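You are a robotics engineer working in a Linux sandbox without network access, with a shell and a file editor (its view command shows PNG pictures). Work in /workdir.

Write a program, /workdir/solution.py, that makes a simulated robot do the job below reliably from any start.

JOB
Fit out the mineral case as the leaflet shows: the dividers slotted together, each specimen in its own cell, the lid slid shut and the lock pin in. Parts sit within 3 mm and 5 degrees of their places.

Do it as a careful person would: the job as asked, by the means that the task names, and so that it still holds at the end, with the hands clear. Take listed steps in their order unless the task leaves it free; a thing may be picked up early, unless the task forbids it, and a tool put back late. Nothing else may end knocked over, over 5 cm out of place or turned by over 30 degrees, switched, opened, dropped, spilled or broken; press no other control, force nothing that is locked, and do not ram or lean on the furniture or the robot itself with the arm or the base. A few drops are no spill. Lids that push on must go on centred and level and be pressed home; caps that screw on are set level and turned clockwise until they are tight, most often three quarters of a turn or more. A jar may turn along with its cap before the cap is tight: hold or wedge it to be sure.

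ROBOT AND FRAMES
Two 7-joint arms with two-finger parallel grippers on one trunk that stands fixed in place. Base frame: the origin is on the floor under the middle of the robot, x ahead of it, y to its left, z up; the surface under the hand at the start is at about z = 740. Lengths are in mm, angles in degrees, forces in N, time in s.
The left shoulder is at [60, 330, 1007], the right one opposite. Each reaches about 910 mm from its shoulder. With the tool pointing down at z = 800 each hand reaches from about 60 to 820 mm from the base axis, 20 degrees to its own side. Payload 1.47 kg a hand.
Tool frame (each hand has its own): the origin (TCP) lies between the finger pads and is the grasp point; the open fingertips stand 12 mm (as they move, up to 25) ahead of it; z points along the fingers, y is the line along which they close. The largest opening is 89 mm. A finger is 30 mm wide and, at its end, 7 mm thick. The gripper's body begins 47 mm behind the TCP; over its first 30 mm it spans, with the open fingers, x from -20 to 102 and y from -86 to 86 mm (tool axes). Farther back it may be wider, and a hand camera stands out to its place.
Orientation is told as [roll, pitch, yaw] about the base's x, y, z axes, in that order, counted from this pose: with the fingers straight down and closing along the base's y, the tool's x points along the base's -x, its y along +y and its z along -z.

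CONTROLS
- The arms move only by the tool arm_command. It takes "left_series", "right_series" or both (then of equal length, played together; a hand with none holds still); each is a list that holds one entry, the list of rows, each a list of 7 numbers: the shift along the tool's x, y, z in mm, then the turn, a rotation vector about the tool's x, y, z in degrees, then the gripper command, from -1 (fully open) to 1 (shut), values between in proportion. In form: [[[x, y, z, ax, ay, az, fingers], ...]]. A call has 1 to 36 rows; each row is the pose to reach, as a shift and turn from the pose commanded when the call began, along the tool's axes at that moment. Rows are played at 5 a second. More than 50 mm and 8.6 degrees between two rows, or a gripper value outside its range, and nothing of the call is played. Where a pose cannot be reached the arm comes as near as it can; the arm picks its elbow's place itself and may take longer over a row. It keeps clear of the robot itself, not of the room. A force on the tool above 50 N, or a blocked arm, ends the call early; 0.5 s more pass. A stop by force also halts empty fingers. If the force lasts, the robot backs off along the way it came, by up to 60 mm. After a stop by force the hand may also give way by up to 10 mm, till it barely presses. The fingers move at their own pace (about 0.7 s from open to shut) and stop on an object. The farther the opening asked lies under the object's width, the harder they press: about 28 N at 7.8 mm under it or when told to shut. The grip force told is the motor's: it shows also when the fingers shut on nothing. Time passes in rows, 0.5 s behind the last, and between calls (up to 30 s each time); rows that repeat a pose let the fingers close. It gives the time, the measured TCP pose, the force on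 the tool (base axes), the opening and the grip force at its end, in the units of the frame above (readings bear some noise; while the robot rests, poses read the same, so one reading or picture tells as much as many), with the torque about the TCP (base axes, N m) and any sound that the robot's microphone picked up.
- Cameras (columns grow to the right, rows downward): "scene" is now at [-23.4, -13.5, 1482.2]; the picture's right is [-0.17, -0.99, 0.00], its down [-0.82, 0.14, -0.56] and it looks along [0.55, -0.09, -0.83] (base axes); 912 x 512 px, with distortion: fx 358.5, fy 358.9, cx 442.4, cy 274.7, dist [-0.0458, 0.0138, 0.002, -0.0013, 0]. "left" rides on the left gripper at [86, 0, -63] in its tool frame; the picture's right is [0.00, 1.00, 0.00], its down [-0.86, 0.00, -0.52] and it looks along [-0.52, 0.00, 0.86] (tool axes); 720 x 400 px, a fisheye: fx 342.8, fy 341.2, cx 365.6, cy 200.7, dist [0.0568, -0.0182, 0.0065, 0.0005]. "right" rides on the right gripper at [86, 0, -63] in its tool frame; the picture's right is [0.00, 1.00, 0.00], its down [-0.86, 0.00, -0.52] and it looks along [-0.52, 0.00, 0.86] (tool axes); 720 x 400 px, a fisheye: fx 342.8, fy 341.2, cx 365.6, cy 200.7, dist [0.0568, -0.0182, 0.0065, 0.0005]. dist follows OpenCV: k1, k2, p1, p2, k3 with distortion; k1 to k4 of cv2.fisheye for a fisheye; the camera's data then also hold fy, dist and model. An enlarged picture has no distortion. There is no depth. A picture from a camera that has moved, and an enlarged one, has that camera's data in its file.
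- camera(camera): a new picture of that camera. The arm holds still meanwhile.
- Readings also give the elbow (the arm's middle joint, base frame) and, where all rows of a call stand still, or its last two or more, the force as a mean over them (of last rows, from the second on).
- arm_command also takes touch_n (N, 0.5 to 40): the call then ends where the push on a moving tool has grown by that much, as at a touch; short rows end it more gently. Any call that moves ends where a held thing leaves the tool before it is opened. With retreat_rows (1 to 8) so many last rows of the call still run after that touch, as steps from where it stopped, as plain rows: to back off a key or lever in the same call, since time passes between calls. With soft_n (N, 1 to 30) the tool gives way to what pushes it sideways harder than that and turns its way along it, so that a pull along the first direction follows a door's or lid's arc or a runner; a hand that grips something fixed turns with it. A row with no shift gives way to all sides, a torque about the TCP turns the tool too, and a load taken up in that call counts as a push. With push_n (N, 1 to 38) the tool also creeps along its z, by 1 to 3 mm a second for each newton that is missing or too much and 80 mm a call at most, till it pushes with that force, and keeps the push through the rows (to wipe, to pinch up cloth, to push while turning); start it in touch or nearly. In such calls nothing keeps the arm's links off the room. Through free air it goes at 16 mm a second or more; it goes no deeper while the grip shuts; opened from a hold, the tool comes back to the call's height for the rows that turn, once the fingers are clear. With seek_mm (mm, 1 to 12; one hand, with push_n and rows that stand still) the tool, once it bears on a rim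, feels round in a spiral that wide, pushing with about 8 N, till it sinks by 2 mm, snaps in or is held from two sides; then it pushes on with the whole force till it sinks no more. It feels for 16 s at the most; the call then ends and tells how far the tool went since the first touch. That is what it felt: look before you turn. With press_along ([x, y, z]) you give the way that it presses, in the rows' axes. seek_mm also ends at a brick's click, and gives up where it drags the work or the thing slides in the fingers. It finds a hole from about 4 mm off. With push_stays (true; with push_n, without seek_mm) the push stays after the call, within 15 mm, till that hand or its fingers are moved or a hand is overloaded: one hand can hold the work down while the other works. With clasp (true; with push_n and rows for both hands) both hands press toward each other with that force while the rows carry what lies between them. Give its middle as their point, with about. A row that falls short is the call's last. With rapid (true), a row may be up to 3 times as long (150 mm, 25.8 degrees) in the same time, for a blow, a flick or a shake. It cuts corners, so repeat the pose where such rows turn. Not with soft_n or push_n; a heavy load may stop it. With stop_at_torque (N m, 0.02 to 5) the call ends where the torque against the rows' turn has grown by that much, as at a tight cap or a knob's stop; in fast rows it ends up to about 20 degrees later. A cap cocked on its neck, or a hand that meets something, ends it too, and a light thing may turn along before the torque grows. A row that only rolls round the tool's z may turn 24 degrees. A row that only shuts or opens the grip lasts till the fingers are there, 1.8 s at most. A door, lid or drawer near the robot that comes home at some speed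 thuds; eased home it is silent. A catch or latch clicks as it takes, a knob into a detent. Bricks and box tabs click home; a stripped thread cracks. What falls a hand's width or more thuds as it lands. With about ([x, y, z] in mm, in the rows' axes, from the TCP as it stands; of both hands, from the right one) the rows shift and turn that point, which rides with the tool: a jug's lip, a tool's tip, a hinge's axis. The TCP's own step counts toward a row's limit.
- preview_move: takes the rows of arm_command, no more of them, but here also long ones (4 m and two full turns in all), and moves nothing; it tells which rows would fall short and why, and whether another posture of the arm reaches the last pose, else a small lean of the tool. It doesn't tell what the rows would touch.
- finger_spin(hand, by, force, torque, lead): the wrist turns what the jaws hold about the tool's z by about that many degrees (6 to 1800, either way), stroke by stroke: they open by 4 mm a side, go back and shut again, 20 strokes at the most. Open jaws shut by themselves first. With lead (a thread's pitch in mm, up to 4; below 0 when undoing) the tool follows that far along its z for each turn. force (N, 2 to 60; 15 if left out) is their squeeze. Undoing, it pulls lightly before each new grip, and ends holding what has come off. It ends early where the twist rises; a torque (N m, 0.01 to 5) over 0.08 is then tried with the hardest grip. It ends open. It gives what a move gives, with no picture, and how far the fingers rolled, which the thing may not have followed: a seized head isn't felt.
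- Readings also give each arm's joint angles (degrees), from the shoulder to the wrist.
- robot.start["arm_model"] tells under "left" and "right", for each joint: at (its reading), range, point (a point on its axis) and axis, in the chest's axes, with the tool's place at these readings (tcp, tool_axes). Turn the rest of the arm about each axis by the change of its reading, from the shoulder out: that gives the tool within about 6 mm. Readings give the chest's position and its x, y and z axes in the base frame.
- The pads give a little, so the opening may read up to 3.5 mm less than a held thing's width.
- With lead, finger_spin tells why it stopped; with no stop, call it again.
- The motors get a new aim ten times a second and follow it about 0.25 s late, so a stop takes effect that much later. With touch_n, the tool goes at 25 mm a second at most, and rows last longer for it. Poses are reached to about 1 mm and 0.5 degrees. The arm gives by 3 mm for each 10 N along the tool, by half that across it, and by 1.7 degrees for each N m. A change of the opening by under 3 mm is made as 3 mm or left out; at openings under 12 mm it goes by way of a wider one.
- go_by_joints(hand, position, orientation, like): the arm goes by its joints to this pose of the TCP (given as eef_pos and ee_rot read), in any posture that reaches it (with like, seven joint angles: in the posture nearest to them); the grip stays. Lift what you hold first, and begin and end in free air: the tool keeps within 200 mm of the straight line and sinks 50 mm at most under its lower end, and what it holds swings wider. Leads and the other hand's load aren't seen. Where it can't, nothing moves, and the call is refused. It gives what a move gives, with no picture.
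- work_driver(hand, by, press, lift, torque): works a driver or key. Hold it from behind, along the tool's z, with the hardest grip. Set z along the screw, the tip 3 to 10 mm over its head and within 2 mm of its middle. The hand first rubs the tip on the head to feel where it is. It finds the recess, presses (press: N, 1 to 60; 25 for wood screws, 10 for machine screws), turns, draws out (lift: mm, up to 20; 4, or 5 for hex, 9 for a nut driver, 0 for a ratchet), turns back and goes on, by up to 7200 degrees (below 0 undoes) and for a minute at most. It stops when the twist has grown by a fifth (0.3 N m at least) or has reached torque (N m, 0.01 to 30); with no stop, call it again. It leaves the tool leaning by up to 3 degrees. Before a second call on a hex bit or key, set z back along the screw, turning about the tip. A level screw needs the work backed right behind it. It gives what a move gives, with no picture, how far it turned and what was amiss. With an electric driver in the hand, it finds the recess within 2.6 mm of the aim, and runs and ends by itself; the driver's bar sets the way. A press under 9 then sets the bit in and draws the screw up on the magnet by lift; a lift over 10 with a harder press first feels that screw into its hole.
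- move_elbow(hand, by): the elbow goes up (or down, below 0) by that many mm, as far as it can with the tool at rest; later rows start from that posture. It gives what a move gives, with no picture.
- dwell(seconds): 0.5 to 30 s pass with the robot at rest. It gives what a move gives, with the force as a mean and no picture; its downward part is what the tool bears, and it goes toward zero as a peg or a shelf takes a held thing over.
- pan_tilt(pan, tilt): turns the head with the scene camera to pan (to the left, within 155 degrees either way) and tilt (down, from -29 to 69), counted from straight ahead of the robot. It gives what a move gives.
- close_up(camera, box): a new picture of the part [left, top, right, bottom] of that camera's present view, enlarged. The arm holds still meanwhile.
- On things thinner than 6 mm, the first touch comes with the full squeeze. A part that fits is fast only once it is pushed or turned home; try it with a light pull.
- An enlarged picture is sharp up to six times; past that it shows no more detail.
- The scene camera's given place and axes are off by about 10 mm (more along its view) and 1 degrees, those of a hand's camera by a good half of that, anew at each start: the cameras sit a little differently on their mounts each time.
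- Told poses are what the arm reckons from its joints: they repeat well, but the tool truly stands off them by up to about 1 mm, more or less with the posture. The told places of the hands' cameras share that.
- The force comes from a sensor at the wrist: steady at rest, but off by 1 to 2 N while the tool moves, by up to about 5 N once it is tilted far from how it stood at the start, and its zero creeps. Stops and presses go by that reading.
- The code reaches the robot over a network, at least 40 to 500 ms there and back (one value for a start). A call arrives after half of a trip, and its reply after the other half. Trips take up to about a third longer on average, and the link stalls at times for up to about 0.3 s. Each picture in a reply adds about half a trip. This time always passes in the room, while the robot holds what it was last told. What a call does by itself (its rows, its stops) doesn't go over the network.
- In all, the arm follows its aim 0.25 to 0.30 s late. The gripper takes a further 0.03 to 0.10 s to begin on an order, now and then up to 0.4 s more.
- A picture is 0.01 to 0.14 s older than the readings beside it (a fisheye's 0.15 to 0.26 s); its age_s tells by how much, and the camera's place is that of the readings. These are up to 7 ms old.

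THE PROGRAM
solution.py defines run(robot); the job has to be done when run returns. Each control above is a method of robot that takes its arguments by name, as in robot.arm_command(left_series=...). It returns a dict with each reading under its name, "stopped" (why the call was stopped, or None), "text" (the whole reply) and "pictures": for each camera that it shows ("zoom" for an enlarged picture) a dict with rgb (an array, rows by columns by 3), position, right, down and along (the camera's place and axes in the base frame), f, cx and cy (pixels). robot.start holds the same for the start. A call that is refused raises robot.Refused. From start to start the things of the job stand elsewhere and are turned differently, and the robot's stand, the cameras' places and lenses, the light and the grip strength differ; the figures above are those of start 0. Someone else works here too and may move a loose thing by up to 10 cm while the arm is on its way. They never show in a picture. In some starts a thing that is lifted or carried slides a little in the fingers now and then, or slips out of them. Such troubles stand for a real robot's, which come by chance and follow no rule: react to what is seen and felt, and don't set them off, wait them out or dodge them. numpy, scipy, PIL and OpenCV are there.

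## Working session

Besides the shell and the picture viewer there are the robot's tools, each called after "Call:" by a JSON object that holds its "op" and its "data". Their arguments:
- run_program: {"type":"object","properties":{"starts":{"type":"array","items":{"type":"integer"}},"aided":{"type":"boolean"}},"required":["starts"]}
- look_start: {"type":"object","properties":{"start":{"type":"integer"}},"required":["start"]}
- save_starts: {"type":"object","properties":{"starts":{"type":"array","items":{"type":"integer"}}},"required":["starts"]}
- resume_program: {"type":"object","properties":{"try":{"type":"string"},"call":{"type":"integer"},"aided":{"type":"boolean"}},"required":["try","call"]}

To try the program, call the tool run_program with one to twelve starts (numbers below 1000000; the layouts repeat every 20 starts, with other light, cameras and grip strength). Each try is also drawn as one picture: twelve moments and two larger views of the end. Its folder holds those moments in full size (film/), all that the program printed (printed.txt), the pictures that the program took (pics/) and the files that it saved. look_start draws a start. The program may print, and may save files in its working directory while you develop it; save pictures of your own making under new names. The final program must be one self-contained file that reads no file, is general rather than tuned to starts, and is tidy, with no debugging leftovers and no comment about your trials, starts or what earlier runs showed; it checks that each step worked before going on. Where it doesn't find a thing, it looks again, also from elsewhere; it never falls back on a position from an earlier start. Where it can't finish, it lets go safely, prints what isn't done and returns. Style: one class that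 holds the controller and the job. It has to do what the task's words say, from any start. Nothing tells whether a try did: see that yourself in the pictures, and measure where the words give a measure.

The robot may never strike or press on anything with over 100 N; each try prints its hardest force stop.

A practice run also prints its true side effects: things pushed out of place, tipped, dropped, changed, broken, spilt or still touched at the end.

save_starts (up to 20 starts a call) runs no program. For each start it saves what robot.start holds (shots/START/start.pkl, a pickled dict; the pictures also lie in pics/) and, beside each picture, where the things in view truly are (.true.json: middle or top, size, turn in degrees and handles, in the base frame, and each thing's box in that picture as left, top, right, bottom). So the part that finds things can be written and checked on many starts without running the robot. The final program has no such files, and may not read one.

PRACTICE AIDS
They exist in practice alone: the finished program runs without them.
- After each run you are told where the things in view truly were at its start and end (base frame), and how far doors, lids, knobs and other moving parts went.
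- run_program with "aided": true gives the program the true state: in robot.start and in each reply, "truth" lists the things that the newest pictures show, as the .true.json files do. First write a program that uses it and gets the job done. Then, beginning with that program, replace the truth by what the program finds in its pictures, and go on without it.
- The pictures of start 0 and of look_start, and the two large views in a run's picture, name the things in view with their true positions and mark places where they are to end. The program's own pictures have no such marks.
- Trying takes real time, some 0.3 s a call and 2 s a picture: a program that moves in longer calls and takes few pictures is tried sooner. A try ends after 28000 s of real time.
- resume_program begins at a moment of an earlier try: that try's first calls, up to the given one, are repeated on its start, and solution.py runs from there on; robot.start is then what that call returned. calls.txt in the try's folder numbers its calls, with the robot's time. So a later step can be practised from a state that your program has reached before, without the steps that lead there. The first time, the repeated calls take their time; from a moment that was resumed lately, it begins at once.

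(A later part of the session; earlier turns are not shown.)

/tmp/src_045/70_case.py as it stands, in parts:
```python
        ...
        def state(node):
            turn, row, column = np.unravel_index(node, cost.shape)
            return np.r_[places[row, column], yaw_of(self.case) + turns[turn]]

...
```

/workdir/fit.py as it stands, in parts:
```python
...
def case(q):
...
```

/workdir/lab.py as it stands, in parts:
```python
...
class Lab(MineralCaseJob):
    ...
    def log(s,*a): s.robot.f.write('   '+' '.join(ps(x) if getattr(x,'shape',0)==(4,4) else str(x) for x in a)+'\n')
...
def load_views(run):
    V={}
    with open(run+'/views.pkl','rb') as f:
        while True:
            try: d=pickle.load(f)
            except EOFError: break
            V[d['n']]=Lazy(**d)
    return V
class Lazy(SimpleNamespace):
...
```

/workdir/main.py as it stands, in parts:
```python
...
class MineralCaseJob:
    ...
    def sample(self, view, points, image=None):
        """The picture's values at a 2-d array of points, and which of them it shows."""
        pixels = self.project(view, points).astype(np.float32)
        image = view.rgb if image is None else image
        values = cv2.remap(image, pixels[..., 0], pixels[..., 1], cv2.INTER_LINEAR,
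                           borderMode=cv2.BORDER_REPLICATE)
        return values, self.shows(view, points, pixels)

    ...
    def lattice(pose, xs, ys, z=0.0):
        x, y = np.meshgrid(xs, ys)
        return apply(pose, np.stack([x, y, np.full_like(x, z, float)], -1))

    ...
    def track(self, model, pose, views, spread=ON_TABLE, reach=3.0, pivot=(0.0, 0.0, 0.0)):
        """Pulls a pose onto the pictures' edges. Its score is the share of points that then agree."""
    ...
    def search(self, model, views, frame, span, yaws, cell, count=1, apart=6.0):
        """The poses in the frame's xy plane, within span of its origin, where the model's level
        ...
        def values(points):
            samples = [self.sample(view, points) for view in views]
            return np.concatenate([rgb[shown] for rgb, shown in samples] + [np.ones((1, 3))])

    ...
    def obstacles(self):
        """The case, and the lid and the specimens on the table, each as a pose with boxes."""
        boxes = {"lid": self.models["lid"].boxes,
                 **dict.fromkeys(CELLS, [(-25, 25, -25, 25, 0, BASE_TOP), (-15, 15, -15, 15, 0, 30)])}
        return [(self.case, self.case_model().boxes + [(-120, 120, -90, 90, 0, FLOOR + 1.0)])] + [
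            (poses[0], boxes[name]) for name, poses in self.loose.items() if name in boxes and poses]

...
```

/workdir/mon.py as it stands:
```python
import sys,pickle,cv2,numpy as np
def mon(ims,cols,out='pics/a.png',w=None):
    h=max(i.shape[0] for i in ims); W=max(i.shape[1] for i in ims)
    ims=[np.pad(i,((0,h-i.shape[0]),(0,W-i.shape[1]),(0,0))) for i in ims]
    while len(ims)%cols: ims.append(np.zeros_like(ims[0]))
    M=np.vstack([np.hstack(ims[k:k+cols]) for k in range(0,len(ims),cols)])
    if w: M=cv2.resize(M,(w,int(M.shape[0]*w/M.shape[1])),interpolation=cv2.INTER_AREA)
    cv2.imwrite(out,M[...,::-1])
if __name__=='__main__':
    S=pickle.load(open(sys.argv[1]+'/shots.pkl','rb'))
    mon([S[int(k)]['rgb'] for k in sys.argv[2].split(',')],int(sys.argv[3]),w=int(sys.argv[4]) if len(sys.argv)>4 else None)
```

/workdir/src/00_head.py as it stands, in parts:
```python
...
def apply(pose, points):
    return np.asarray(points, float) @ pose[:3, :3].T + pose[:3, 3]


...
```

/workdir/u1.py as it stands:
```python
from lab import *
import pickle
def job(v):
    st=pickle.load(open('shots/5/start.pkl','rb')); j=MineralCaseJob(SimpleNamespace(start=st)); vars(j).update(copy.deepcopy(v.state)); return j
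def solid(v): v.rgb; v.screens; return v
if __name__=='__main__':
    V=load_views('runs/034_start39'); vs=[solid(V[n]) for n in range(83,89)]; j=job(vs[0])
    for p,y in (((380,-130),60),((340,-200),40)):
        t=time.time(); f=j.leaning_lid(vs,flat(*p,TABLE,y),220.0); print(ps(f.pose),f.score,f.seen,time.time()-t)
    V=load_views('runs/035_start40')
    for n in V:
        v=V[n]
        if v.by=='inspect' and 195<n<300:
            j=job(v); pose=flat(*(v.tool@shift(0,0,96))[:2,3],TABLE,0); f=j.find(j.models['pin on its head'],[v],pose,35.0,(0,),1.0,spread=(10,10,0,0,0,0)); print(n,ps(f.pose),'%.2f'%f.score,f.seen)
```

Call:
{"op": "resume_program", "data": {"try": "044_start106", "call": 242}}

```text
start 106: the program ran to its end; ended at 1655 s after 376 calls; force stops 0; side effects: none; picture: runs/048_start106/film.png
truly, at the start (base frame, mm): mineral case middle [503.0, -223.0, 765.0], turned -90.0 degrees; short divider middle [314.0, -504.0, 757.0], turned -85.0 degrees; short divider middle [344.0, -501.0, 757.0], turned -85.0 degrees; short divider middle [374.0, -498.0, 757.0], turned -85.0 degrees; long divider middle [403.0, -496.0, 757.0], turned -85.0 degrees; long divider middle [433.0, -493.0, 757.0], turned -85.0 degrees; pyrite specimen middle [501.0, 235.0, 755.0], turned -89.0 degrees; malachite specimen middle [377.0, 268.0, 755.0], turned -37.0 degrees; quartz specimen middle [451.0, 122.0, 755.0], turned -41.0 degrees; garnet specimen middle [435.0, -14.0, 753.0], turned -14.0 degrees; lapis specimen middle [336.0, -199.0, 754.0], turned -166.0 degrees; calcite specimen middle [519.0, 13.0, 753.0], turned -86.0 degrees; obsidian specimen middle [353.0, 109.0, 755.0], turned 149.0 degrees; sulphur specimen middle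 [347.0, -127.0, 755.0], turned 179.0 degrees; amethyst specimen middle [616.0, -38.0, 755.0], turned -28.0 degrees; galena specimen middle [588.0, 164.0, 754.0], turned -114.0 degrees
truly, at the end (base frame, mm): mineral case middle [517.0, -228.0, 765.0], turned -95.0 degrees; short divider middle [512.0, -279.0, 757.0], turned -5.0 degrees; short divider middle [517.0, -224.0, 757.0], turned -5.0 degrees; short divider middle [522.0, -171.0, 757.0], turned -5.0 degrees; long divider middle [490.0, -222.0, 757.0], turned 85.0 degrees; long divider middle [544.0, -227.0, 757.0], turned 85.0 degrees; pyrite specimen middle [577.0, -160.0, 774.0], turned -95.0 degrees; malachite specimen middle [377.0, 268.0, 755.0], turned -37.0 degrees; quartz specimen middle [451.0, 122.0, 755.0], turned -41.0 degrees; garnet specimen middle [435.0, -14.0, 753.0], turned -14.0 degrees; lapis specimen middle [336.0, -199.0, 754.0], turned -166.0 degrees; calcite specimen middle [519.0, 13.0, 753.0], turned -86.0 degrees; obsidian specimen middle [353.0, 109.0, 755.0], turned 149.0 degrees; sulphur specimen middle [347.0, -127.0, 755.0], turned 179.0 degrees; amethyst specimen middle [616.0, -38.0, 755.0], turned -28.0 degrees; galena specimen middle [588.0, 164.0, 754.0], turned -114.0 degrees
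place_specimen('pyrite',): lost.
place_specimen('pyrite',): the fingers met something on their way down.
place_specimen('pyrite',): the fingers met something on their way down.
place_specimen('pyrite',): the fingers met something on their way down.
place_specimen('pyrite',): it is nowhere to be seen within reach.
place_specimen('pyrite',): it was lost as it was lifted.
place_specimen('pyrite',): it was lost as it was lifted.
place_specimen('pyrite',): the fingers met something on their way down.
place_specimen('pyrite',): the fingers met something on their way down.
place_specimen('pyrite',): it was lost as it was lifted.
place_specimen('pyrite',): the fingers met something on their way down.
place_specimen('pyrite',): it was lost as it was lifted.
Not done: pyrite, malachite, quartz, garnet, lapis, calcite, obsidian, sulphur, amethyst, galena, rhodonite, amazonite, the lid, the pin, taking the hands clear
```

Call:
{"op": "resume_program", "data": {"try": "044_start102", "call": 222}}

```text
start 102: the program ran to its end; ended at 1085 s after 328 calls; force stops 0; side effects: none; picture: runs/049_start102/film.png
truly, at the start (base frame, mm): mineral case middle [574.0, -147.0, 765.0], turned -8.0 degrees; short divider middle [438.0, -431.0, 757.0], turned -88.0 degrees; short divider middle [468.0, -430.0, 757.0], turned -88.0 degrees; short divider middle [498.0, -429.0, 757.0], turned -88.0 degrees; long divider middle [528.0, -428.0, 757.0], turned -88.0 degrees; long divider middle [558.0, -427.0, 757.0], turned -88.0 degrees; pyrite specimen middle [599.0, 356.0, 755.0], turned 179.0 degrees; malachite specimen middle [592.0, 83.0, 755.0], turned -162.0 degrees; quartz specimen middle [638.0, 5.0, 755.0], turned -91.0 degrees; garnet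 specimen middle [423.0, 360.0, 753.0], turned 27.0 degrees; lapis specimen middle [611.0, 233.0, 754.0], turned -24.0 degrees; calcite specimen middle [635.0, 162.0, 753.0], turned -89.0 degrees; obsidian specimen middle [739.0, 335.0, 755.0], turned -160.0 degrees; sulphur specimen middle [691.0, 69.0, 755.0], turned -179.0 degrees; amethyst specimen middle [494.0, 126.0, 755.0], turned 95.0 degrees; galena specimen middle [509.0, 367.0, 754.0], turned 151.0 degrees
truly, at the end (base frame, mm): mineral case middle [574.0, -145.0, 765.0], turned -8.0 degrees; short divider middle [625.0, -153.0, 757.0], turned 82.0 degrees; short divider middle [517.0, -137.0, 757.0], turned 82.0 degrees; short divider middle [571.0, -145.0, 757.0], turned 82.0 degrees; long divider middle [567.0, -171.0, 757.0], turned -8.0 degrees; long divider middle [574.0, -118.0, 757.0], turned -8.0 degrees; pyrite specimen middle [500.0, -80.0, 762.0], turned -9.0 degrees; malachite specimen middle [553.0, -87.0, 762.0], turned -8.0 degrees; quartz specimen middle [607.0, -96.0, 762.0], turned -8.0 degrees; garnet specimen middle [423.0, 360.0, 753.0], turned 27.0 degrees; lapis specimen middle [611.0, 233.0, 754.0], turned -24.0 degrees; calcite specimen middle [635.0, 162.0, 753.0], turned -89.0 degrees; obsidian specimen middle [739.0, 335.0, 755.0], turned -160.0 degrees; sulphur specimen middle [691.0, 69.0, 755.0], turned -179.0 degrees; amethyst specimen middle [494.0, 126.0, 755.0], turned 95.0 degrees; galena specimen middle [509.0, 367.0, 754.0], turned 151.0 degrees
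place_specimen('quartz',): lost.
place_specimen('quartz',): it is nowhere to be seen within reach.
place_specimen('quartz',): it is nowhere to be seen within reach.
place_specimen('quartz',): it is nowhere to be seen within reach.
Not done: garnet, lapis, calcite, obsidian, sulphur, amethyst, galena, rhodonite, amazonite, the lid, the pin, taking the hands clear
```

Call:
{"op": "resume_program", "data": {"try": "044_start116", "call": 686}}

```text
start 116: the program ran to its end; ended at 1649 s after 58 calls; force stops 0; side effects: none; picture: runs/050_start116/film.png
truly, at the start (base frame, mm): mineral case middle [544.0, -114.0, 765.0], turned -179.0 degrees; short divider middle [429.0, -333.0, 757.0], turned -91.0 degrees; short divider middle [459.0, -334.0, 757.0], turned -91.0 degrees; short divider middle [489.0, -334.0, 757.0], turned -91.0 degrees; long divider middle [519.0, -335.0, 757.0], turned -91.0 degrees; long divider middle [549.0, -335.0, 757.0], turned -91.0 degrees; pyrite specimen middle [455.0, 482.0, 755.0], turned -43.0 degrees; malachite specimen middle [725.0, -35.0, 755.0], turned -27.0 degrees; quartz specimen middle [661.0, 374.0, 755.0], turned 156.0 degrees; garnet specimen middle [741.0, 375.0, 753.0], turned -128.0 degrees; lapis specimen middle [484.0, 392.0, 754.0], turned -37.0 degrees; calcite specimen middle [712.0, 197.0, 753.0], turned -62.0 degrees; obsidian specimen middle [636.0, 133.0, 755.0], turned -180.0 degrees; sulphur specimen middle [509.0, 164.0, 755.0], turned -46.0 degrees; amethyst specimen middle [746.0, 462.0, 755.0], turned -44.0 degrees; galena specimen middle [469.0, 292.0, 754.0], turned -140.0 degrees
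truly, at the end (base frame, mm): mineral case middle [544.0, -116.0, 765.0], turned -180.0 degrees; short divider middle [493.0, -117.0, 757.0], turned 90.0 degrees; short divider middle [602.0, -116.0, 757.0], turned 90.0 degrees; short divider middle [548.0, -117.0, 757.0], turned 90.0 degrees; long divider middle [547.0, -144.0, 757.0], turned 1.0 degrees; long divider middle [547.0, -90.0, 757.0], turned 0.0 degrees; pyrite specimen middle [630.0, -169.0, 762.0], turned 180.0 degrees; malachite specimen middle [574.0, -170.0, 762.0], turned -179.0 degrees; quartz specimen middle [524.0, -171.0, 772.0], turned -179.0 degrees; garnet specimen middle [741.0, 375.0, 753.0], turned -128.0 degrees; lapis specimen middle [497.0, -113.0, 784.0], turned 147.0 degrees; calcite specimen middle [573.0, -116.0, 760.0], turned -180.0 degrees; obsidian specimen middle [522.0, -116.0, 762.0], turned -180.0 degrees; sulphur specimen middle [619.0, 154.0, 752.0], turned 28.0 degrees; amethyst specimen middle [627.0, -61.0, 762.0], turned -180.0 degrees; galena specimen middle [469.0, 292.0, 754.0], turned -140.0 degrees
place_specimen('amethyst',): lost.
Not done: galena, rhodonite, amazonite, the lid, the pin, taking the hands clear
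```

Call:
{"op": "resume_program", "data": {"try": "044_start109", "call": 608}}

```text
start 109: the program ran to its end; ended at 2599 s after 591 calls; force stops 0; side effects: none; picture: runs/051_start109/film.png
truly, at the start (base frame, mm): mineral case middle [469.0, -219.0, 765.0], turned -90.0 degrees; short divider middle [264.0, -481.0, 757.0], turned -91.0 degrees; short divider middle [294.0, -481.0, 757.0], turned -91.0 degrees; short divider middle [324.0, -482.0, 757.0], turned -91.0 degrees; long divider middle [354.0, -483.0, 757.0], turned -91.0 degrees; long divider middle [384.0, -483.0, 757.0], turned -91.0 degrees; pyrite specimen middle [313.0, -40.0, 755.0], turned 166.0 degrees; malachite specimen middle [619.0, 146.0, 755.0], turned -45.0 degrees; quartz specimen middle [278.0, 44.0, 755.0], turned 107.0 degrees; garnet specimen middle [313.0, -181.0, 753.0], turned -137.0 degrees; lapis specimen middle [277.0, -296.0, 754.0], turned -73.0 degrees; calcite specimen middle [534.0, 96.0, 753.0], turned -57.0 degrees; obsidian specimen middle [421.0, -46.0, 755.0], turned 57.0 degrees; sulphur specimen middle [545.0, 315.0, 755.0], turned -4.0 degrees; amethyst specimen middle [629.0, 275.0, 755.0], turned 56.0 degrees; galena specimen middle [609.0, -140.0, 754.0], turned -175.0 degrees
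truly, at the end (base frame, mm): mineral case middle [468.0, -220.0, 765.0], turned -89.0 degrees; short divider middle [469.0, -270.0, 757.0], turned 1.0 degrees; short divider middle [468.0, -162.0, 757.0], turned 1.0 degrees; short divider middle [469.0, -216.0, 757.0], turned 1.0 degrees; long divider middle [441.0, -216.0, 757.0], turned 91.0 degrees; long divider middle [496.0, -216.0, 757.0], turned 91.0 degrees; pyrite specimen middle [521.0, -135.0, 762.0], turned -89.0 degrees; malachite specimen middle [522.0, -188.0, 762.0], turned -89.0 degrees; quartz specimen middle [523.0, -241.0, 762.0], turned -89.0 degrees; garnet specimen middle [524.0, -297.0, 760.0], turned -89.0 degrees; lapis specimen middle [468.0, -136.0, 761.0], turned -89.0 degrees; calcite specimen middle [467.0, -190.0, 760.0], turned -89.0 degrees; obsidian specimen middle [261.0, -298.0, 754.0], turned -17.0 degrees; sulphur specimen middle [545.0, 315.0, 755.0], turned -4.0 degrees; amethyst specimen middle [629.0, 275.0, 755.0], turned 56.0 degrees; galena specimen middle [609.0, -140.0, 754.0], turned -175.0 degrees
place_specimen('obsidian',): lost.
place_specimen('obsidian',): the fingers missed it.
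place_specimen('obsidian',): the fingers missed it.
place_specimen('obsidian',): the fingers met something on their way down.
place_specimen('obsidian',): it is nowhere to be seen within reach.
place_specimen('obsidian',): it was lost on the way.
place_specimen('obsidian',): it is nowhere to be seen within reach.
place_specimen('obsidian',): it is nowhere to be seen within reach.
place_specimen('obsidian',): it is nowhere to be seen within reach.
place_specimen('obsidian',): it is nowhere to be seen within reach.
place_specimen('obsidian',): it is nowhere to be seen within reach.
place_specimen('obsidian',): it is nowhere to be seen within reach.
Not done: obsidian, sulphur, amethyst, galena, rhodonite, amazonite, the lid, the pin, taking the hands clear
```

Call:
{"op": "resume_program", "data": {"try": "044_start119", "call": 781}}

```text
start 119: the program ran to its end; ended at 1750 s after 57 calls; force stops 0; side effects: none; picture: runs/052_start119/film.png
truly, at the start (base frame, mm): mineral case middle [364.0, -158.0, 765.0], turned -179.0 degrees; short divider middle [292.0, -377.0, 757.0], turned -92.0 degrees; short divider middle [321.0, -378.0, 757.0], turned -92.0 degrees; short divider middle [351.0, -379.0, 757.0], turned -92.0 degrees; long divider middle [381.0, -380.0, 757.0], turned -92.0 degrees; long divider middle [411.0, -381.0, 757.0], turned -92.0 degrees; pyrite specimen middle [465.0, 319.0, 755.0], turned -101.0 degrees; malachite specimen middle [442.0, 232.0, 755.0], turned 40.0 degrees; quartz specimen middle [320.0, 224.0, 755.0], turned -126.0 degrees; garnet specimen middle [518.0, -2.0, 753.0], turned -108.0 degrees; lapis specimen middle [615.0, -9.0, 754.0], turned 78.0 degrees; calcite specimen middle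 [420.0, 48.0, 753.0], turned -114.0 degrees; obsidian specimen middle [371.0, 415.0, 755.0], turned 64.0 degrees; sulphur specimen middle [345.0, 133.0, 755.0], turned 107.0 degrees; amethyst specimen middle [570.0, 342.0, 755.0], turned -147.0 degrees; galena specimen middle [336.0, 18.0, 754.0], turned 51.0 degrees
truly, at the end (base frame, mm): mineral case middle [365.0, -161.0, 765.0], turned -179.0 degrees; short divider middle [314.0, -161.0, 757.0], turned 91.0 degrees; short divider middle [422.0, -160.0, 757.0], turned 91.0 degrees; short divider middle [369.0, -161.0, 757.0], turned 91.0 degrees; long divider middle [368.0, -133.0, 757.0], turned 1.0 degrees; long divider middle [369.0, -188.0, 757.0], turned 1.0 degrees; pyrite specimen middle [450.0, -213.0, 762.0], turned 180.0 degrees; malachite specimen middle [397.0, -214.0, 762.0], turned -179.0 degrees; quartz specimen middle [342.0, -214.0, 762.0], turned -179.0 degrees; garnet specimen middle [289.0, -215.0, 760.0], turned -179.0 degrees; lapis specimen middle [449.0, -159.0, 761.0], turned -179.0 degrees; calcite specimen middle [396.0, -160.0, 760.0], turned -180.0 degrees; obsidian specimen middle [342.0, -161.0, 762.0], turned -180.0 degrees; sulphur specimen middle [287.0, -161.0, 762.0], turned -180.0 degrees; amethyst specimen middle [449.0, -105.0, 762.0], turned -179.0 degrees; galena specimen middle [395.0, -106.0, 761.0], turned -180.0 degrees
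place_specimen('galena',): lost.
Not done: rhodonite, amazonite, the lid, the pin, taking the hands clear
```

```bash
cd /workdir && ls runs/044_start116 | head -20 | tr '\n' ' '; tail -2 runs/044_start116/log.txt | cut -c1-600; for r in 047_start23 048_start106 049_start102 050_start116 051_start109 052_start119; do echo "## $r"; grep -E "PLAN|TROUBLE|ROAM|feel grasp left [1-9]" runs/$r/log.txt | cut -c1-200 | head -48; done
```

```text
calls.txt film film.png log.txt pics printed.txt solution.py state0.pkl state1146.pkl state139.pkl state153.pkl state167.pkl state232.pkl state270.pkl state314.pkl state375.pkl state445.pkl state517.pkl state575.pkl state59.pkl #1148 t2402.5 go_by_joints hand=right position=[250.0, -560.0, 1050.0] -> [251.1, -559.1, 1050.4] [0.1, -0.1, -179.9] F[0.7, 0.3, 0.3]  gap 57.5 q[-1, -46, -33, 134, -23, 87, -25]  
#1149 close_up scene
## 047_start23
   ROAM [ 367. -157.  740.] 0.67/289 [ 415. -157.  763.] [33.  1. 94.];
   PLAN right open 33 at [-0. -1. 20.] z[ 0.   0.5 -0.9] y[ 1. -0.  0.] tip 0 tilt 3 hind [0, 0, 0, 0] in case (-82.3 -14.8 19.3 | yaw -0.19 tilt 33.2)
   feel grasp left 12.0
   feel grasp left 11.9
   ROAM [ 367. -157.  740.] 0.65/297 [ 416. -158.  765.] [-39.   0. -86.];
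   PLAN right open 33 at [-0. -7. 21.] z[-0. -0. -1.] y[ 1. -0.  0.] tip 0 tilt 39 hind [0, 0, 0, 0] in case (-81.9 -14.1 21.6 | yaw 0.03 tilt 38.9)
## 048_start106
   ROAM [548. -79. 740.] 0.74/263 [ 555. -150.  763.] [ 33.  -0. 180.]; 0.66/351 [ 643. -154.  745.] [1. 5. 8.];
   PLAN right open 31 at [-6.  2. 20.] z[-0.5  0.  -0.9] y[0. 1. 0.] tip 0 tilt 3 hind [0, 0, 0, 10] in case (-71.3 51.9 19.3 | yaw 0.09 tilt 33.0)
   feel grasp left 14.3
   feel grasp left 14.1
   ROAM [548. -79. 740.] 0.77/260 [ 556. -149.  762.] [ -0. -32. -90.]; 0.69/351 [ 643. -154.  745.] [2. 5. 8.];
   PLAN right open 31 at [ 0.  2. 16.] z[ 0.  0. -1.] y[0. 1. 0.] tip 0 tilt 32 hind [0, 0, 14, 16] in case (-71.6 53.3 19.1 | yaw 0.13 tilt 32.4)
   feel grasp left 19.4
   feel grasp left 19.7
   ROAM [548. -79. 740.] 0.73/261 [ 556. -149.  763.] [ -0. -33. -90.]; 0.64/353 [ 643. -154.  745.] [1. 4. 8.];
   PLAN right open 31 at [-5.  2. 21.] z[-0.7  0.  -0.7] y[-0. -1.  0.] tip 0 tilt 12 hind [0, 0, 9, 11] in case (-71.8 53.3 19.3 | yaw 0.19 tilt 32.5)
   feel grasp left 13.4
   feel grasp left 13.0
   ROAM [548. -79. 740.] 0.72/275 [ 558. -149.  762.] [  0. -32. -90.]; 0.63/352 [ 643. -154.  745.] [2. 5. 9.];
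   PLAN right open 36 at [ 3. -1. 21.] z[-0.5  0.5 -0.7] y[0.7 0.7 0. ] tip 0 tilt 30 hind [0, 0, 3, 8] in case (-72.4 55.2 19.1 | yaw -0.09 tilt 31.8)
   TROUBLE it was lost as it was lifted
   ROAM [ 547. -143.  740.] 0.85/305 [ 564. -153.  763.] [-34.  -0.   1.]; 0.79/317 [ 643. -155.  744.] [-0.  0.  7.];
   PLAN right open 36 at [ 2.  0. 20.] z[-0.4  0.4 -0.9] y[0.7 0.7 0. ] tip 0 tilt 24 hind [0, 0, 1, 7] in case (-68.8 55.2 19.7 | yaw 2.73 tilt 34.1)
   feel grasp left 3.5
   TROUBLE it was lost as it was lifted
   ROAM [ 556. -140.  740.] 0.83/296 [ 569. -158.  763.] [-35.   0.  -2.]; 0.83/306 [ 643. -155.  744.] [  0.  -1. -83.];
   PLAN left open 31 at [13.  2. 17.] z[ 0.3 -0.  -1. ] y[-0. -1.  0.] tip 0 tilt 50 hind [0, 10, 10, 18] in case (-67.5 55.4 19.9 | yaw 1.44 tilt 35.0)
   feel grasp left 16.6
   feel grasp left 13.9
   ROAM [ 556. -140.  740.] 0.83/298 [ 569. -158.  763.] [-34.   0.  -3.]; 0.80/309 [ 643. -155.  744.] [179.   0.   8.];
   PLAN right open 31 at [ 4.  2. 21.] z[-0.7  0.  -0.7] y[0. 1. 0.] tip 0 tilt 11 hind [0, 9, 9, 18] in case (-67.5 55.3 19.8 | yaw 0.09 tilt 34.3)
   feel grasp left 7.7
   feel grasp left 7.5
   ROAM [ 556. -140.  740.] 0.85/305 [ 570. -157.  763.] [  0. -34. -93.]; 0.77/309 [ 643. -155.  744.] [-0.  0.  8.];
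   PLAN right open 40 at [ 3. -1. 26.] z[-0.5  0.5 -0.7] y[0.7 0.7 0. ] tip 0 tilt 30 hind [0, 0, 0, 2] in case (-68.2 56.2 19.6 | yaw -0.07 tilt 33.5)
   TROUBLE it was lost as it was lifted
   ROAM [ 560. -147.  740.] 0.85/297 [ 574. -159.  763.] [-35.  -0.  -3.]; 0.82/295 [ 643. -155.  744.] [-1.  0.  7.];
   PLAN right open 31 at [-4.  2. 17.] z[-0.3  0.  -1. ] y[0. 1. 0.] tip 0 tilt 20 hind [0, 12, 13, 24] in case (-67.9 55.4 19.8 | yaw 1.67 tilt 34.6)
   feel grasp left 17.4
   feel grasp left 17.1
   ROAM [ 560. -147.  740.] 0.85/297 [ 574. -159.  763.] [ 34.   0. 177.]; 0.81/295 [ 643. -155.  744.] [-1.  0.  7.];
   PLAN right open 36 at [ 2.  0. 20.] z[-0.4  0.4 -0.9] y[0.7 0.7 0. ] tip 0 tilt 24 hind [0, 0, 2, 7] in case (-67.9 55.3 19.7 | yaw 1.33 tilt 34.1)
   TROUBLE it was lost as it was lifted
## 049_start102
   ROAM [624. -46. 740.] 0.80/368 [ 599. -100.  774.] [ -9.  -9. -67.];
   PLAN right open 57 at [22.  0.  5.] z[-0.2  0.   1. ] y[0. 1. 0.] tip 120 tilt 8 hind [0, 0, 0, 0] in case (18.5 49.3 37.8 | yaw 120.98 tilt 12.1)
   ROAM [600.  15. 740.] 0.92/400 [634. -10. 760.] [  40.   -7. -131.];
   PLAN left open 57 at [ -0. -10.   7.] z[0.  0.3 0.9] y[ 1. -0.  0.] tip 110 tilt 21 hind [0, 0, 0, 0] in case (37.1 144.9 23.4 | yaw 60.30 tilt 40.1)
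   ROAM [585.  60. 740.] 0.93/400 [623.  34. 760.] [  40.   -7. -127.];
   PLAN left open 57 at [9. 0. 8.] z[-0.5  0.   0.9] y[0. 1. 0.] tip 100 tilt 12 hind [0, 0, 0, 0] in case (20.1 186.6 22.9 | yaw 153.68 tilt 40.3)
   ROAM [570.  75. 740.] 0.91/400 [610.  53. 760.] [-140.   -7. -129.];
   PLAN right open 16 at [21. -5.  3.] z[-0.9 -0.3 -0. ] y[-0.  0.  1.] tip 45 tilt 50 hind [0, 0, 0, 0] in case (3.9 203.4 22.7 | yaw 152.43 tilt 40.2)
## 050_start116
   ROAM [642.  -4. 740.] 0.72/238 [627. -69. 761.] [-29.   0.  -0.]; 0.69/271 [627. 158. 760.] [134.   2. -64.];
   PLAN right open 33 at [-0. -4. 20.] z[-0.  -0.5 -0.9] y[-1.  0.  0.] tip 0 tilt 1 hind [0, 0, 0, 0] in case (-82.3 -44.2 17.7 | yaw -0.40 tilt 29.4)
## 051_start109
   PLAN right open 31 at [ 0.  2. 21.] z[-0.  0. -1.] y[-0. -1.  0.] tip 0 tilt 3 hind [0, 0, 0, 6] in case (77.5 -0.2 4.5 | yaw 91.18 tilt 3.4)
   TROUBLE the fingers missed it
   PLAN right open 33 at [ 0.  2. 21.] z[ 0.  0. -1.] y[-1.  0.  0.] tip 0 tilt 2 hind [0, 0, 0, 3] in case (75.4 -0.5 5.0 | yaw 90.86 tilt 2.1)
   TROUBLE the fingers missed it
   PLAN right open 31 at [ 0.  2. 16.] z[-0.  0. -1.] y[-0. -1.  0.] tip 0 tilt 4 hind [0, 0, 9, 27] in case (75.2 -54.3 6.0 | yaw 91.24 tilt 4.2)
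   feel grasp left 7.8
   feel grasp left 7.8
   ROAM [ 439. -113.  740.] 0.88/358 [ 419. -138.  774.] [-148.  -19. -136.];
   PLAN right open 16 at [-21.   5.   3.] z[ 0.9  0.3 -0. ] y[ 0. -0.  1.] tip 45 tilt 54 hind [0, 0, 0, 1] in case (-83.5 -50.3 37.1 | yaw 49.23 tilt 36.8)
   TROUBLE it was lost on the way
   ROAM [ 334. -149.  740.] 
   ROAM [ 334. -149.  740.] 
   ROAM [ 334. -149.  740.] 
   ROAM [ 334. -149.  740.] 
   ROAM [ 334. -149.  740.] 
   ROAM [ 334. -149.  740.] 
## 052_start119
   ROAM [370. -57. 740.] 0.79/367 [ 404. -107.  779.] [-61.  37.  68.];
   PLAN right open 16 at [-21.  -5.   3.] z[ 0.9 -0.3 -0. ] y[ 0. -0.  1.] tip 45 tilt 37 hind [0, 0, 0, 0] in case (-36.9 -56.3 40.9 | yaw 89.65 tilt 67.5)
```

```bash
cd /workdir && cat > w9.py <<'EOF'
from u1 import *
from mon import mon
import glob,re,collections
G=collections.defaultdict(list)
for f in glob.glob('runs/04[1245]*/log.txt'):
    for l in open(f):
        if m:=re.search(r"===== place_specimen \('(\w+)",l): name=m.group(1)
        if 'find pick_specimen' in l: G[name].append([float(x) for x in re.search(r'moved \[(.*?)\]',l).group(1).split()])
for k,v in G.items(): print(k,np.percentile(np.array(v)[:,1],[20,50,80]).round(1),np.percentile(np.array(v)[:,5],[20,50,80]).round(1))
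V=load_views('runs/051_start109'); vs=[solid(v) for v in V.values() if v.by=='views_round'][:4]; j=job(vs[0]); ims=[]
for v in vs:
    rgb,sh=j.sample(v,j.lattice(j.case,np.arange(-130,130,0.75),-np.arange(-100,100,0.75),13.0)); ims.append(rgb.astype(np.uint8))
mon(ims,4)
for v in vs: v.screens=v.screens[:1]+j.obstacles()
for n in CELLS:
    if n in j.filled: continue
    model=j.models['base']; fit=j.track(model,j.case@CELLS[n],vs,(3,3,3,10,10,3),2.0); ring = apply(fit.pose, model.points[None] * (0.85, 0.85, 0.0) + (0, 0, BASE_TOP))
    rgb = np.vstack([rgb[shown] for rgb, shown in (j.sample(view, ring) for view in vs)]); print(n,'%.2f'%fit.score,fit.seen,len(rgb),np.median(rgb,0))
EOF
python3 w9.py; grep -n -A14 "PLAN right open 16" runs/051_start109/log.txt | cut -c1-250
```

```text
pyrite [0.3 0.6 1.4] [0.3 0.5 0.9]
malachite [-1.3 -0.6 -0.2] [1.  1.4 1.8]
quartz [-0.3  0.5  0.6] [2.1 2.7 2.9]
garnet [-0.9  0.   0.2] [-0.3  0.1  0.4]
lapis [-0.1  0.1  0.3] [-0.4 -0.2  0.3]
calcite [-0.4  0.   0.3] [-0.1 -0.   0.3]
obsidian [-1.  -0.1  0.3] [-0.4 -0.1  0.1]
sulphur [-0.6 -0.3  0. ] [-0.5 -0.2  0. ]
amethyst [-1.5 -0.5 -0.1] [0.  0.2 0.6]
galena [-0.8  0.   0.2] [4.3 4.6 4.8]
rhodonite [-1.5 -0.   0.2] [-0.7 -0.4 -0.1]
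amazonite [-1.9  0.   0.2] [-3.8 -3.6 -2.7]
obsidian 0.62 268 758 [39.16 45.06 32.66]
sulphur 0.74 90 376 [47.13 48.56 34.77]
amethyst 0.40 302 868 [122.68 108.7   92.61]
galena 0.87 172 848 [30.14 35.6  25.91]
rhodonite 0.70 274 760 [33.42 39.06 27.31]
amazonite 0.79 68 352 [44.88 46.78 32.26]
189:   PLAN right open 16 at [-21.   5.   3.] z[ 0.9  0.3 -0. ] y[ 0. -0.  1.] tip 45 tilt 54 hind [0, 0, 0, 1] in case (-83.5 -50.3 37.1 | yaw 49.23 tilt 36.8)
190-#164 t1662.4  right=26 -> [474.6, -198.6, 831.5] [-53.9, -8.6, -152.8] F[-0.4, -0.7, -0.8]  gap 15.5 q[-14, 30, 12, 110, 37, 80, -44]  
191-   relay obsidian right (446.4 -158.9 795.9 | yaw -157.03 tilt 54.4) {'opening': 16.0}
192-#165 t1666.5  right=16 touch_n=5.0 -> [447.8, -158.4, 796.6] [-53.9, -8.6, -152.8] F[0.3, -1.3, 0.2]  gap 15.5 q[-10, 30, 14, 117, 40, 72, -46]  
193-   feel grasp left 0.0
194-#166 t1668.2  right=3 -> [448.2, -158.2, 795.9] [-53.8, -8.4, -152.9] F[2.1, -0.7, -0.7] T[0.11, -0.08, -0.09] gap 6.0 q[-10, 30, 14, 117, 40, 71, -46]  
195-#167 t1670.0  right=4 -> [446.9, -157.9, 820.9] [-53.9, -8.6, -152.8] F[-0.6, -0.7, -1.1]  gap 6.0 q[-11, 27, 14, 118, 40, 74, -45]  
196-#168 t1674.9  right=23 -> [274.9, -143.6, 862.6] [47.0, 13.8, -135.7] F[0.4, 0.0, 0.0]  gap 0.0 q[2, -60, 83, 163, 17, 46, 18] STOP stopped in row 21 (right hand): the held thing left the tool; the commanded pose is now the measured one EX ['hear
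197-   TROUBLE it was lost on the way
198-#169 t1676.7  right=3 -> [274.9, -143.3, 862.3] [47.0, 13.8, -135.7] F[0.1, 0.0, 0.0]  gap 8.0 q[2, -60, 83, 163, 17, 46, 18]  
199-#170 t1678.8  right=6 -> [237.2, -119.1, 902.5] [47.0, 13.9, -135.7] F[0.0, 0.0, -0.1]  gap 8.0 q[10, -63, 76, 157, 14, 59, 18]  
200-#171 t1682.8  right=11 -> [399.7, -329.0, 999.4] [-0.2, -0.1, -179.8] F[-0.4, 0.2, -0.4]  gap 8.0 q[-21, -28, 18, 137, 9, 71, -9]  
201-#172 t1685.7 go_by_joints hand=right position=[250.0, -560.0, 1050.0] -> [249.9, -559.4, 1050.2] [0.2, 0.1, 179.8] F[-0.3, 0.4, -0.2]  gap 8.0 q[-1, -46, -33, 134, -24, 87, -24]  
202-#173 close_up scene
203-#174 close_up scene
```

View /workdir/pics/a.png

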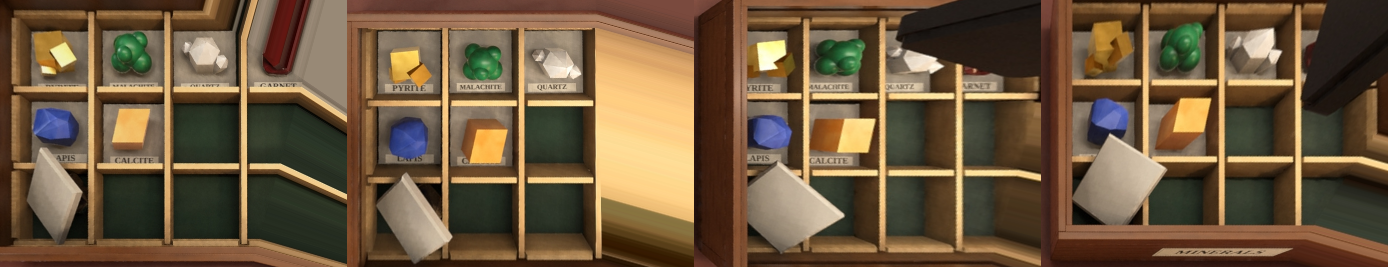

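```bash
cd /workdir && sed -n 71,89p src/70_case.py; sed -n 142,182p src/50_fit.py; cat > w10.py <<'EOF'
from u1 import *
import glob
R={True:[],False:[]}
for run in sorted(glob.glob('runs/04[1244]*'))+sorted(glob.glob('runs/03[3-9]*')):
    try: V=load_views(run)
    except Exception: continue
    L=[v for v in V.values() if v.by=='views_round' and v.step and v.step[0]=='place_specimen']; out={True:[],False:[]}
    for g in range(0,len(L)-3,4)[:12:2]:
        vs=[solid(Lazy(**vars(v))) for v in L[g:g+4]]; j=job(vs[0]); filled=j.filled; j.seated=5
        if len({len(v.state['filled']) for v in vs})>1: continue
        for n,cell in CELLS.items():
            j.filled=[m for m in filled if m!=n]
            for v in vs: v.screens=v.screens[:1]+j.obstacles()[:1]
            def col(r,z):
                pts=apply(j.case@cell,j.models['base'].points[None]*(r/23.5,r/23.5,0)+(0,0,z)); return np.vstack([rgb[s] for rgb,s in(j.sample(v,pts) for v in vs)])
            a,b=col(20,6),col(27,20)
            if len(a)<300 or len(b)<100: continue
            out[n in filled].append(np.log((np.percentile(a,25,axis=0)+10)/(np.median(b,0)+10)))
    if out[True]:
        t,f=np.array(out[True]),np.array(out[False]); print(run[5:],'filled R',np.percentile(t[:,0],[0,10,50]).round(2),'empty',np.percentile(f[:,0],[50,80,90]).round(2),'| R-G',np.percentile(t[:,0]-t[:,1],[0,10,50]).round(2),np.percentile(f[:,0]-f[:,1],[50,80,90]).round(2))
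EOF
python3 w10.py
```

```text
    def refit_case(self, view):
        """Follows a small shift of the case. Tells whether the view shows it there."""
        model = self.case_model(True)
        fit = max((self.track(model, self.case @ shift(*start), [view], FLAT_ON_TABLE, 2.5)
                   for start in corners((0, -3.5, 3.5), (0, -3.5, 3.5))),
                  key=lambda fit: fit.score - 0.005 * norm((fit.pose - self.case)[:2, 3]))
        if fit.score > 0.5:
            self.case = flat(*fit.pose[:2, 3], TABLE, yaw_of(fit.pose))
        return fit.score > 0.5

    def locate_case(self, hand):
        """Looks from high up for a case that has been shifted."""
        pose = self.viewpoint(hand, self.case[:3, 3], 210.0)
        self.require(pose is not None, "the case is out of sight")
        self.go(hand, pose)
        fit = self.find(self.case_model(), [self.look(hand)], self.case, 120.0, np.arange(-30, 31, 2), 2.0)
        self.require(fit.score > 0.5, "the case is not where it was")
        self.case = fit.pose

    def roam(self, model, views, tints, centre):
        """Rough poses of a plate that may lie tilted, at any height, near this point. Random poses climb to
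        where the views agree on its edges, and their tints, pictures from 0 to 1, show its colour inside them."""
        cell, rng = 2.0, self.random
        origin, across = np.subtract(centre, (220.0, 220.0, 0.0)), np.arange(0.0, 440.0, cell)
        layers = [self.lattice(shift(*origin), across, across, z) for z in np.arange(0.0, 84.0, cell)]
        edges = np.array([self.edge_field(views, layer, cell, None) for layer in layers])
        samples = np.array([[self.sample(view, layer, tint) for layer in layers] for view, tint in zip(views, tints)])
        colour = samples.prod(2).sum(0) / np.maximum(samples[:, :, 1].sum(0), 1.0)
        colour[:, self.map_at(self.to_cards, layers[0]) < 5.0] = -1.0
        chosen = np.linspace(0, len(model.points) - 1, 36).astype(int)
        points, along = model.points[chosen], model.along[chosen]

        def score(states, edges, colour):
            turns = Rotation.from_euler("xyz", states[:, 3:], degrees=True).as_matrix()
            at, inside = ((turns @ spots.T + (states[:, :3] - origin)[..., None]) / cell
                          for spots in (points, 0.87 * points[::2]))
            ways = turns @ along.T
            field, tint = (volume[tuple(np.clip(np.rint(spots[:, 2 - k]).astype(int), 0, volume.shape[k] - 1)
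                                        for k in range(3))]
                           for volume, spots in ((edges, at), (colour, inside)))
            return (0.45 * tint.mean(1) - (field * (ways[:, 0] - 1j * ways[:, 1]) ** 2).real.mean(1)
                    + 0.2 * np.minimum(at[:, 2].min(1) + 1.0, 0.0))

        count, degrees = 400000, np.minimum(np.degrees(1.0 / points.max(0)[[1, 0, 0]]), 6.0)
        states = np.c_[centre + rng.uniform((-160, -160, -2), (160, 160, 60), (count, 3)),
                       rng.normal(0.0, (70.0, 12.0), (count, 2)), rng.uniform(0.0, 360.0, count)]
        for blur, keep, steps in ((2.0, 12000, 12), (1.0, 3000, 30), (0.3, 800, 60)):
            volumes = [ndimage.gaussian_filter(volume, (0, blur, blur)) for volume in (edges, colour)]
            scores = np.concatenate([score(part, *volumes) for part in np.array_split(states, 40)])
            states, scores = self.best_apart(states, scores, keep)
            for _ in range(steps):
                step = rng.normal(0.0, 0.6 + 1.7 * blur, states.shape) * (rng.random(states.shape) < 0.45)
                way = rng.choice((1.0, 6.0), len(states)) * step[:, 0] + 1j * step[:, 1]
                way *= np.exp(1j * np.radians(states[:, 5]))
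                trial = states + np.c_[way.real, way.imag, 1.5 * step[:, 2], step[:, 3:] * degrees]
                trial_scores = score(trial, *volumes)
                better = trial_scores > scores
                states[better], scores[better] = trial[better], trial_scores[better]
        return [shift(*state[:3]) @ rot("xyz", state[3:]) for state in self.best_apart(states, 0.3 * scores, 80)[0]]

042_start72 filled R [-0.18 -0.16 -0.1 ] empty [-1.41 -1.39 -1.39] | R-G [-0.17 -0.16 -0.15] [-0.37 -0.35 -0.34]
044_start100 filled R [-0.42 -0.35 -0.19] empty [-1.41 -1.37 -1.31] | R-G [-0.22 -0.18 -0.16] [-0.38 -0.37 -0.37]
044_start102 filled R [-0.48 -0.47 -0.41] empty [-1.54 -1.36  0.08] | R-G [-0.24 -0.24 -0.14] [-0.36 -0.32 -0.17]
044_start109 filled R [-0.54 -0.47 -0.28] empty [-1.48 -1.34 -1.33] | R-G [-0.32 -0.26 -0.16] [-0.37 -0.32 -0.22]
044_start110 filled R [-0.29 -0.29 -0.29] empty [-1.54 -1.5  -1.49] | R-G [-0.16 -0.15 -0.11] [-0.3  -0.28 -0.28]
044_start116 filled R [0.06 0.07 0.11] empty [-1.53 -0.88 -0.83] | R-G [-0.21 -0.2  -0.16] [-0.37 -0.36 -0.34]
044_start119 filled R [-0.56 -0.56 -0.29] empty [-1.43 -1.29 -1.24] | R-G [-0.23 -0.21 -0.15] [-0.36 -0.36 -0.34]
044_start23 filled R [-0.38 -0.37 -0.21] empty [-1.45 -1.17 -1.1 ] | R-G [-0.27 -0.26 -0.16] [-0.36 -0.35 -0.34]
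```

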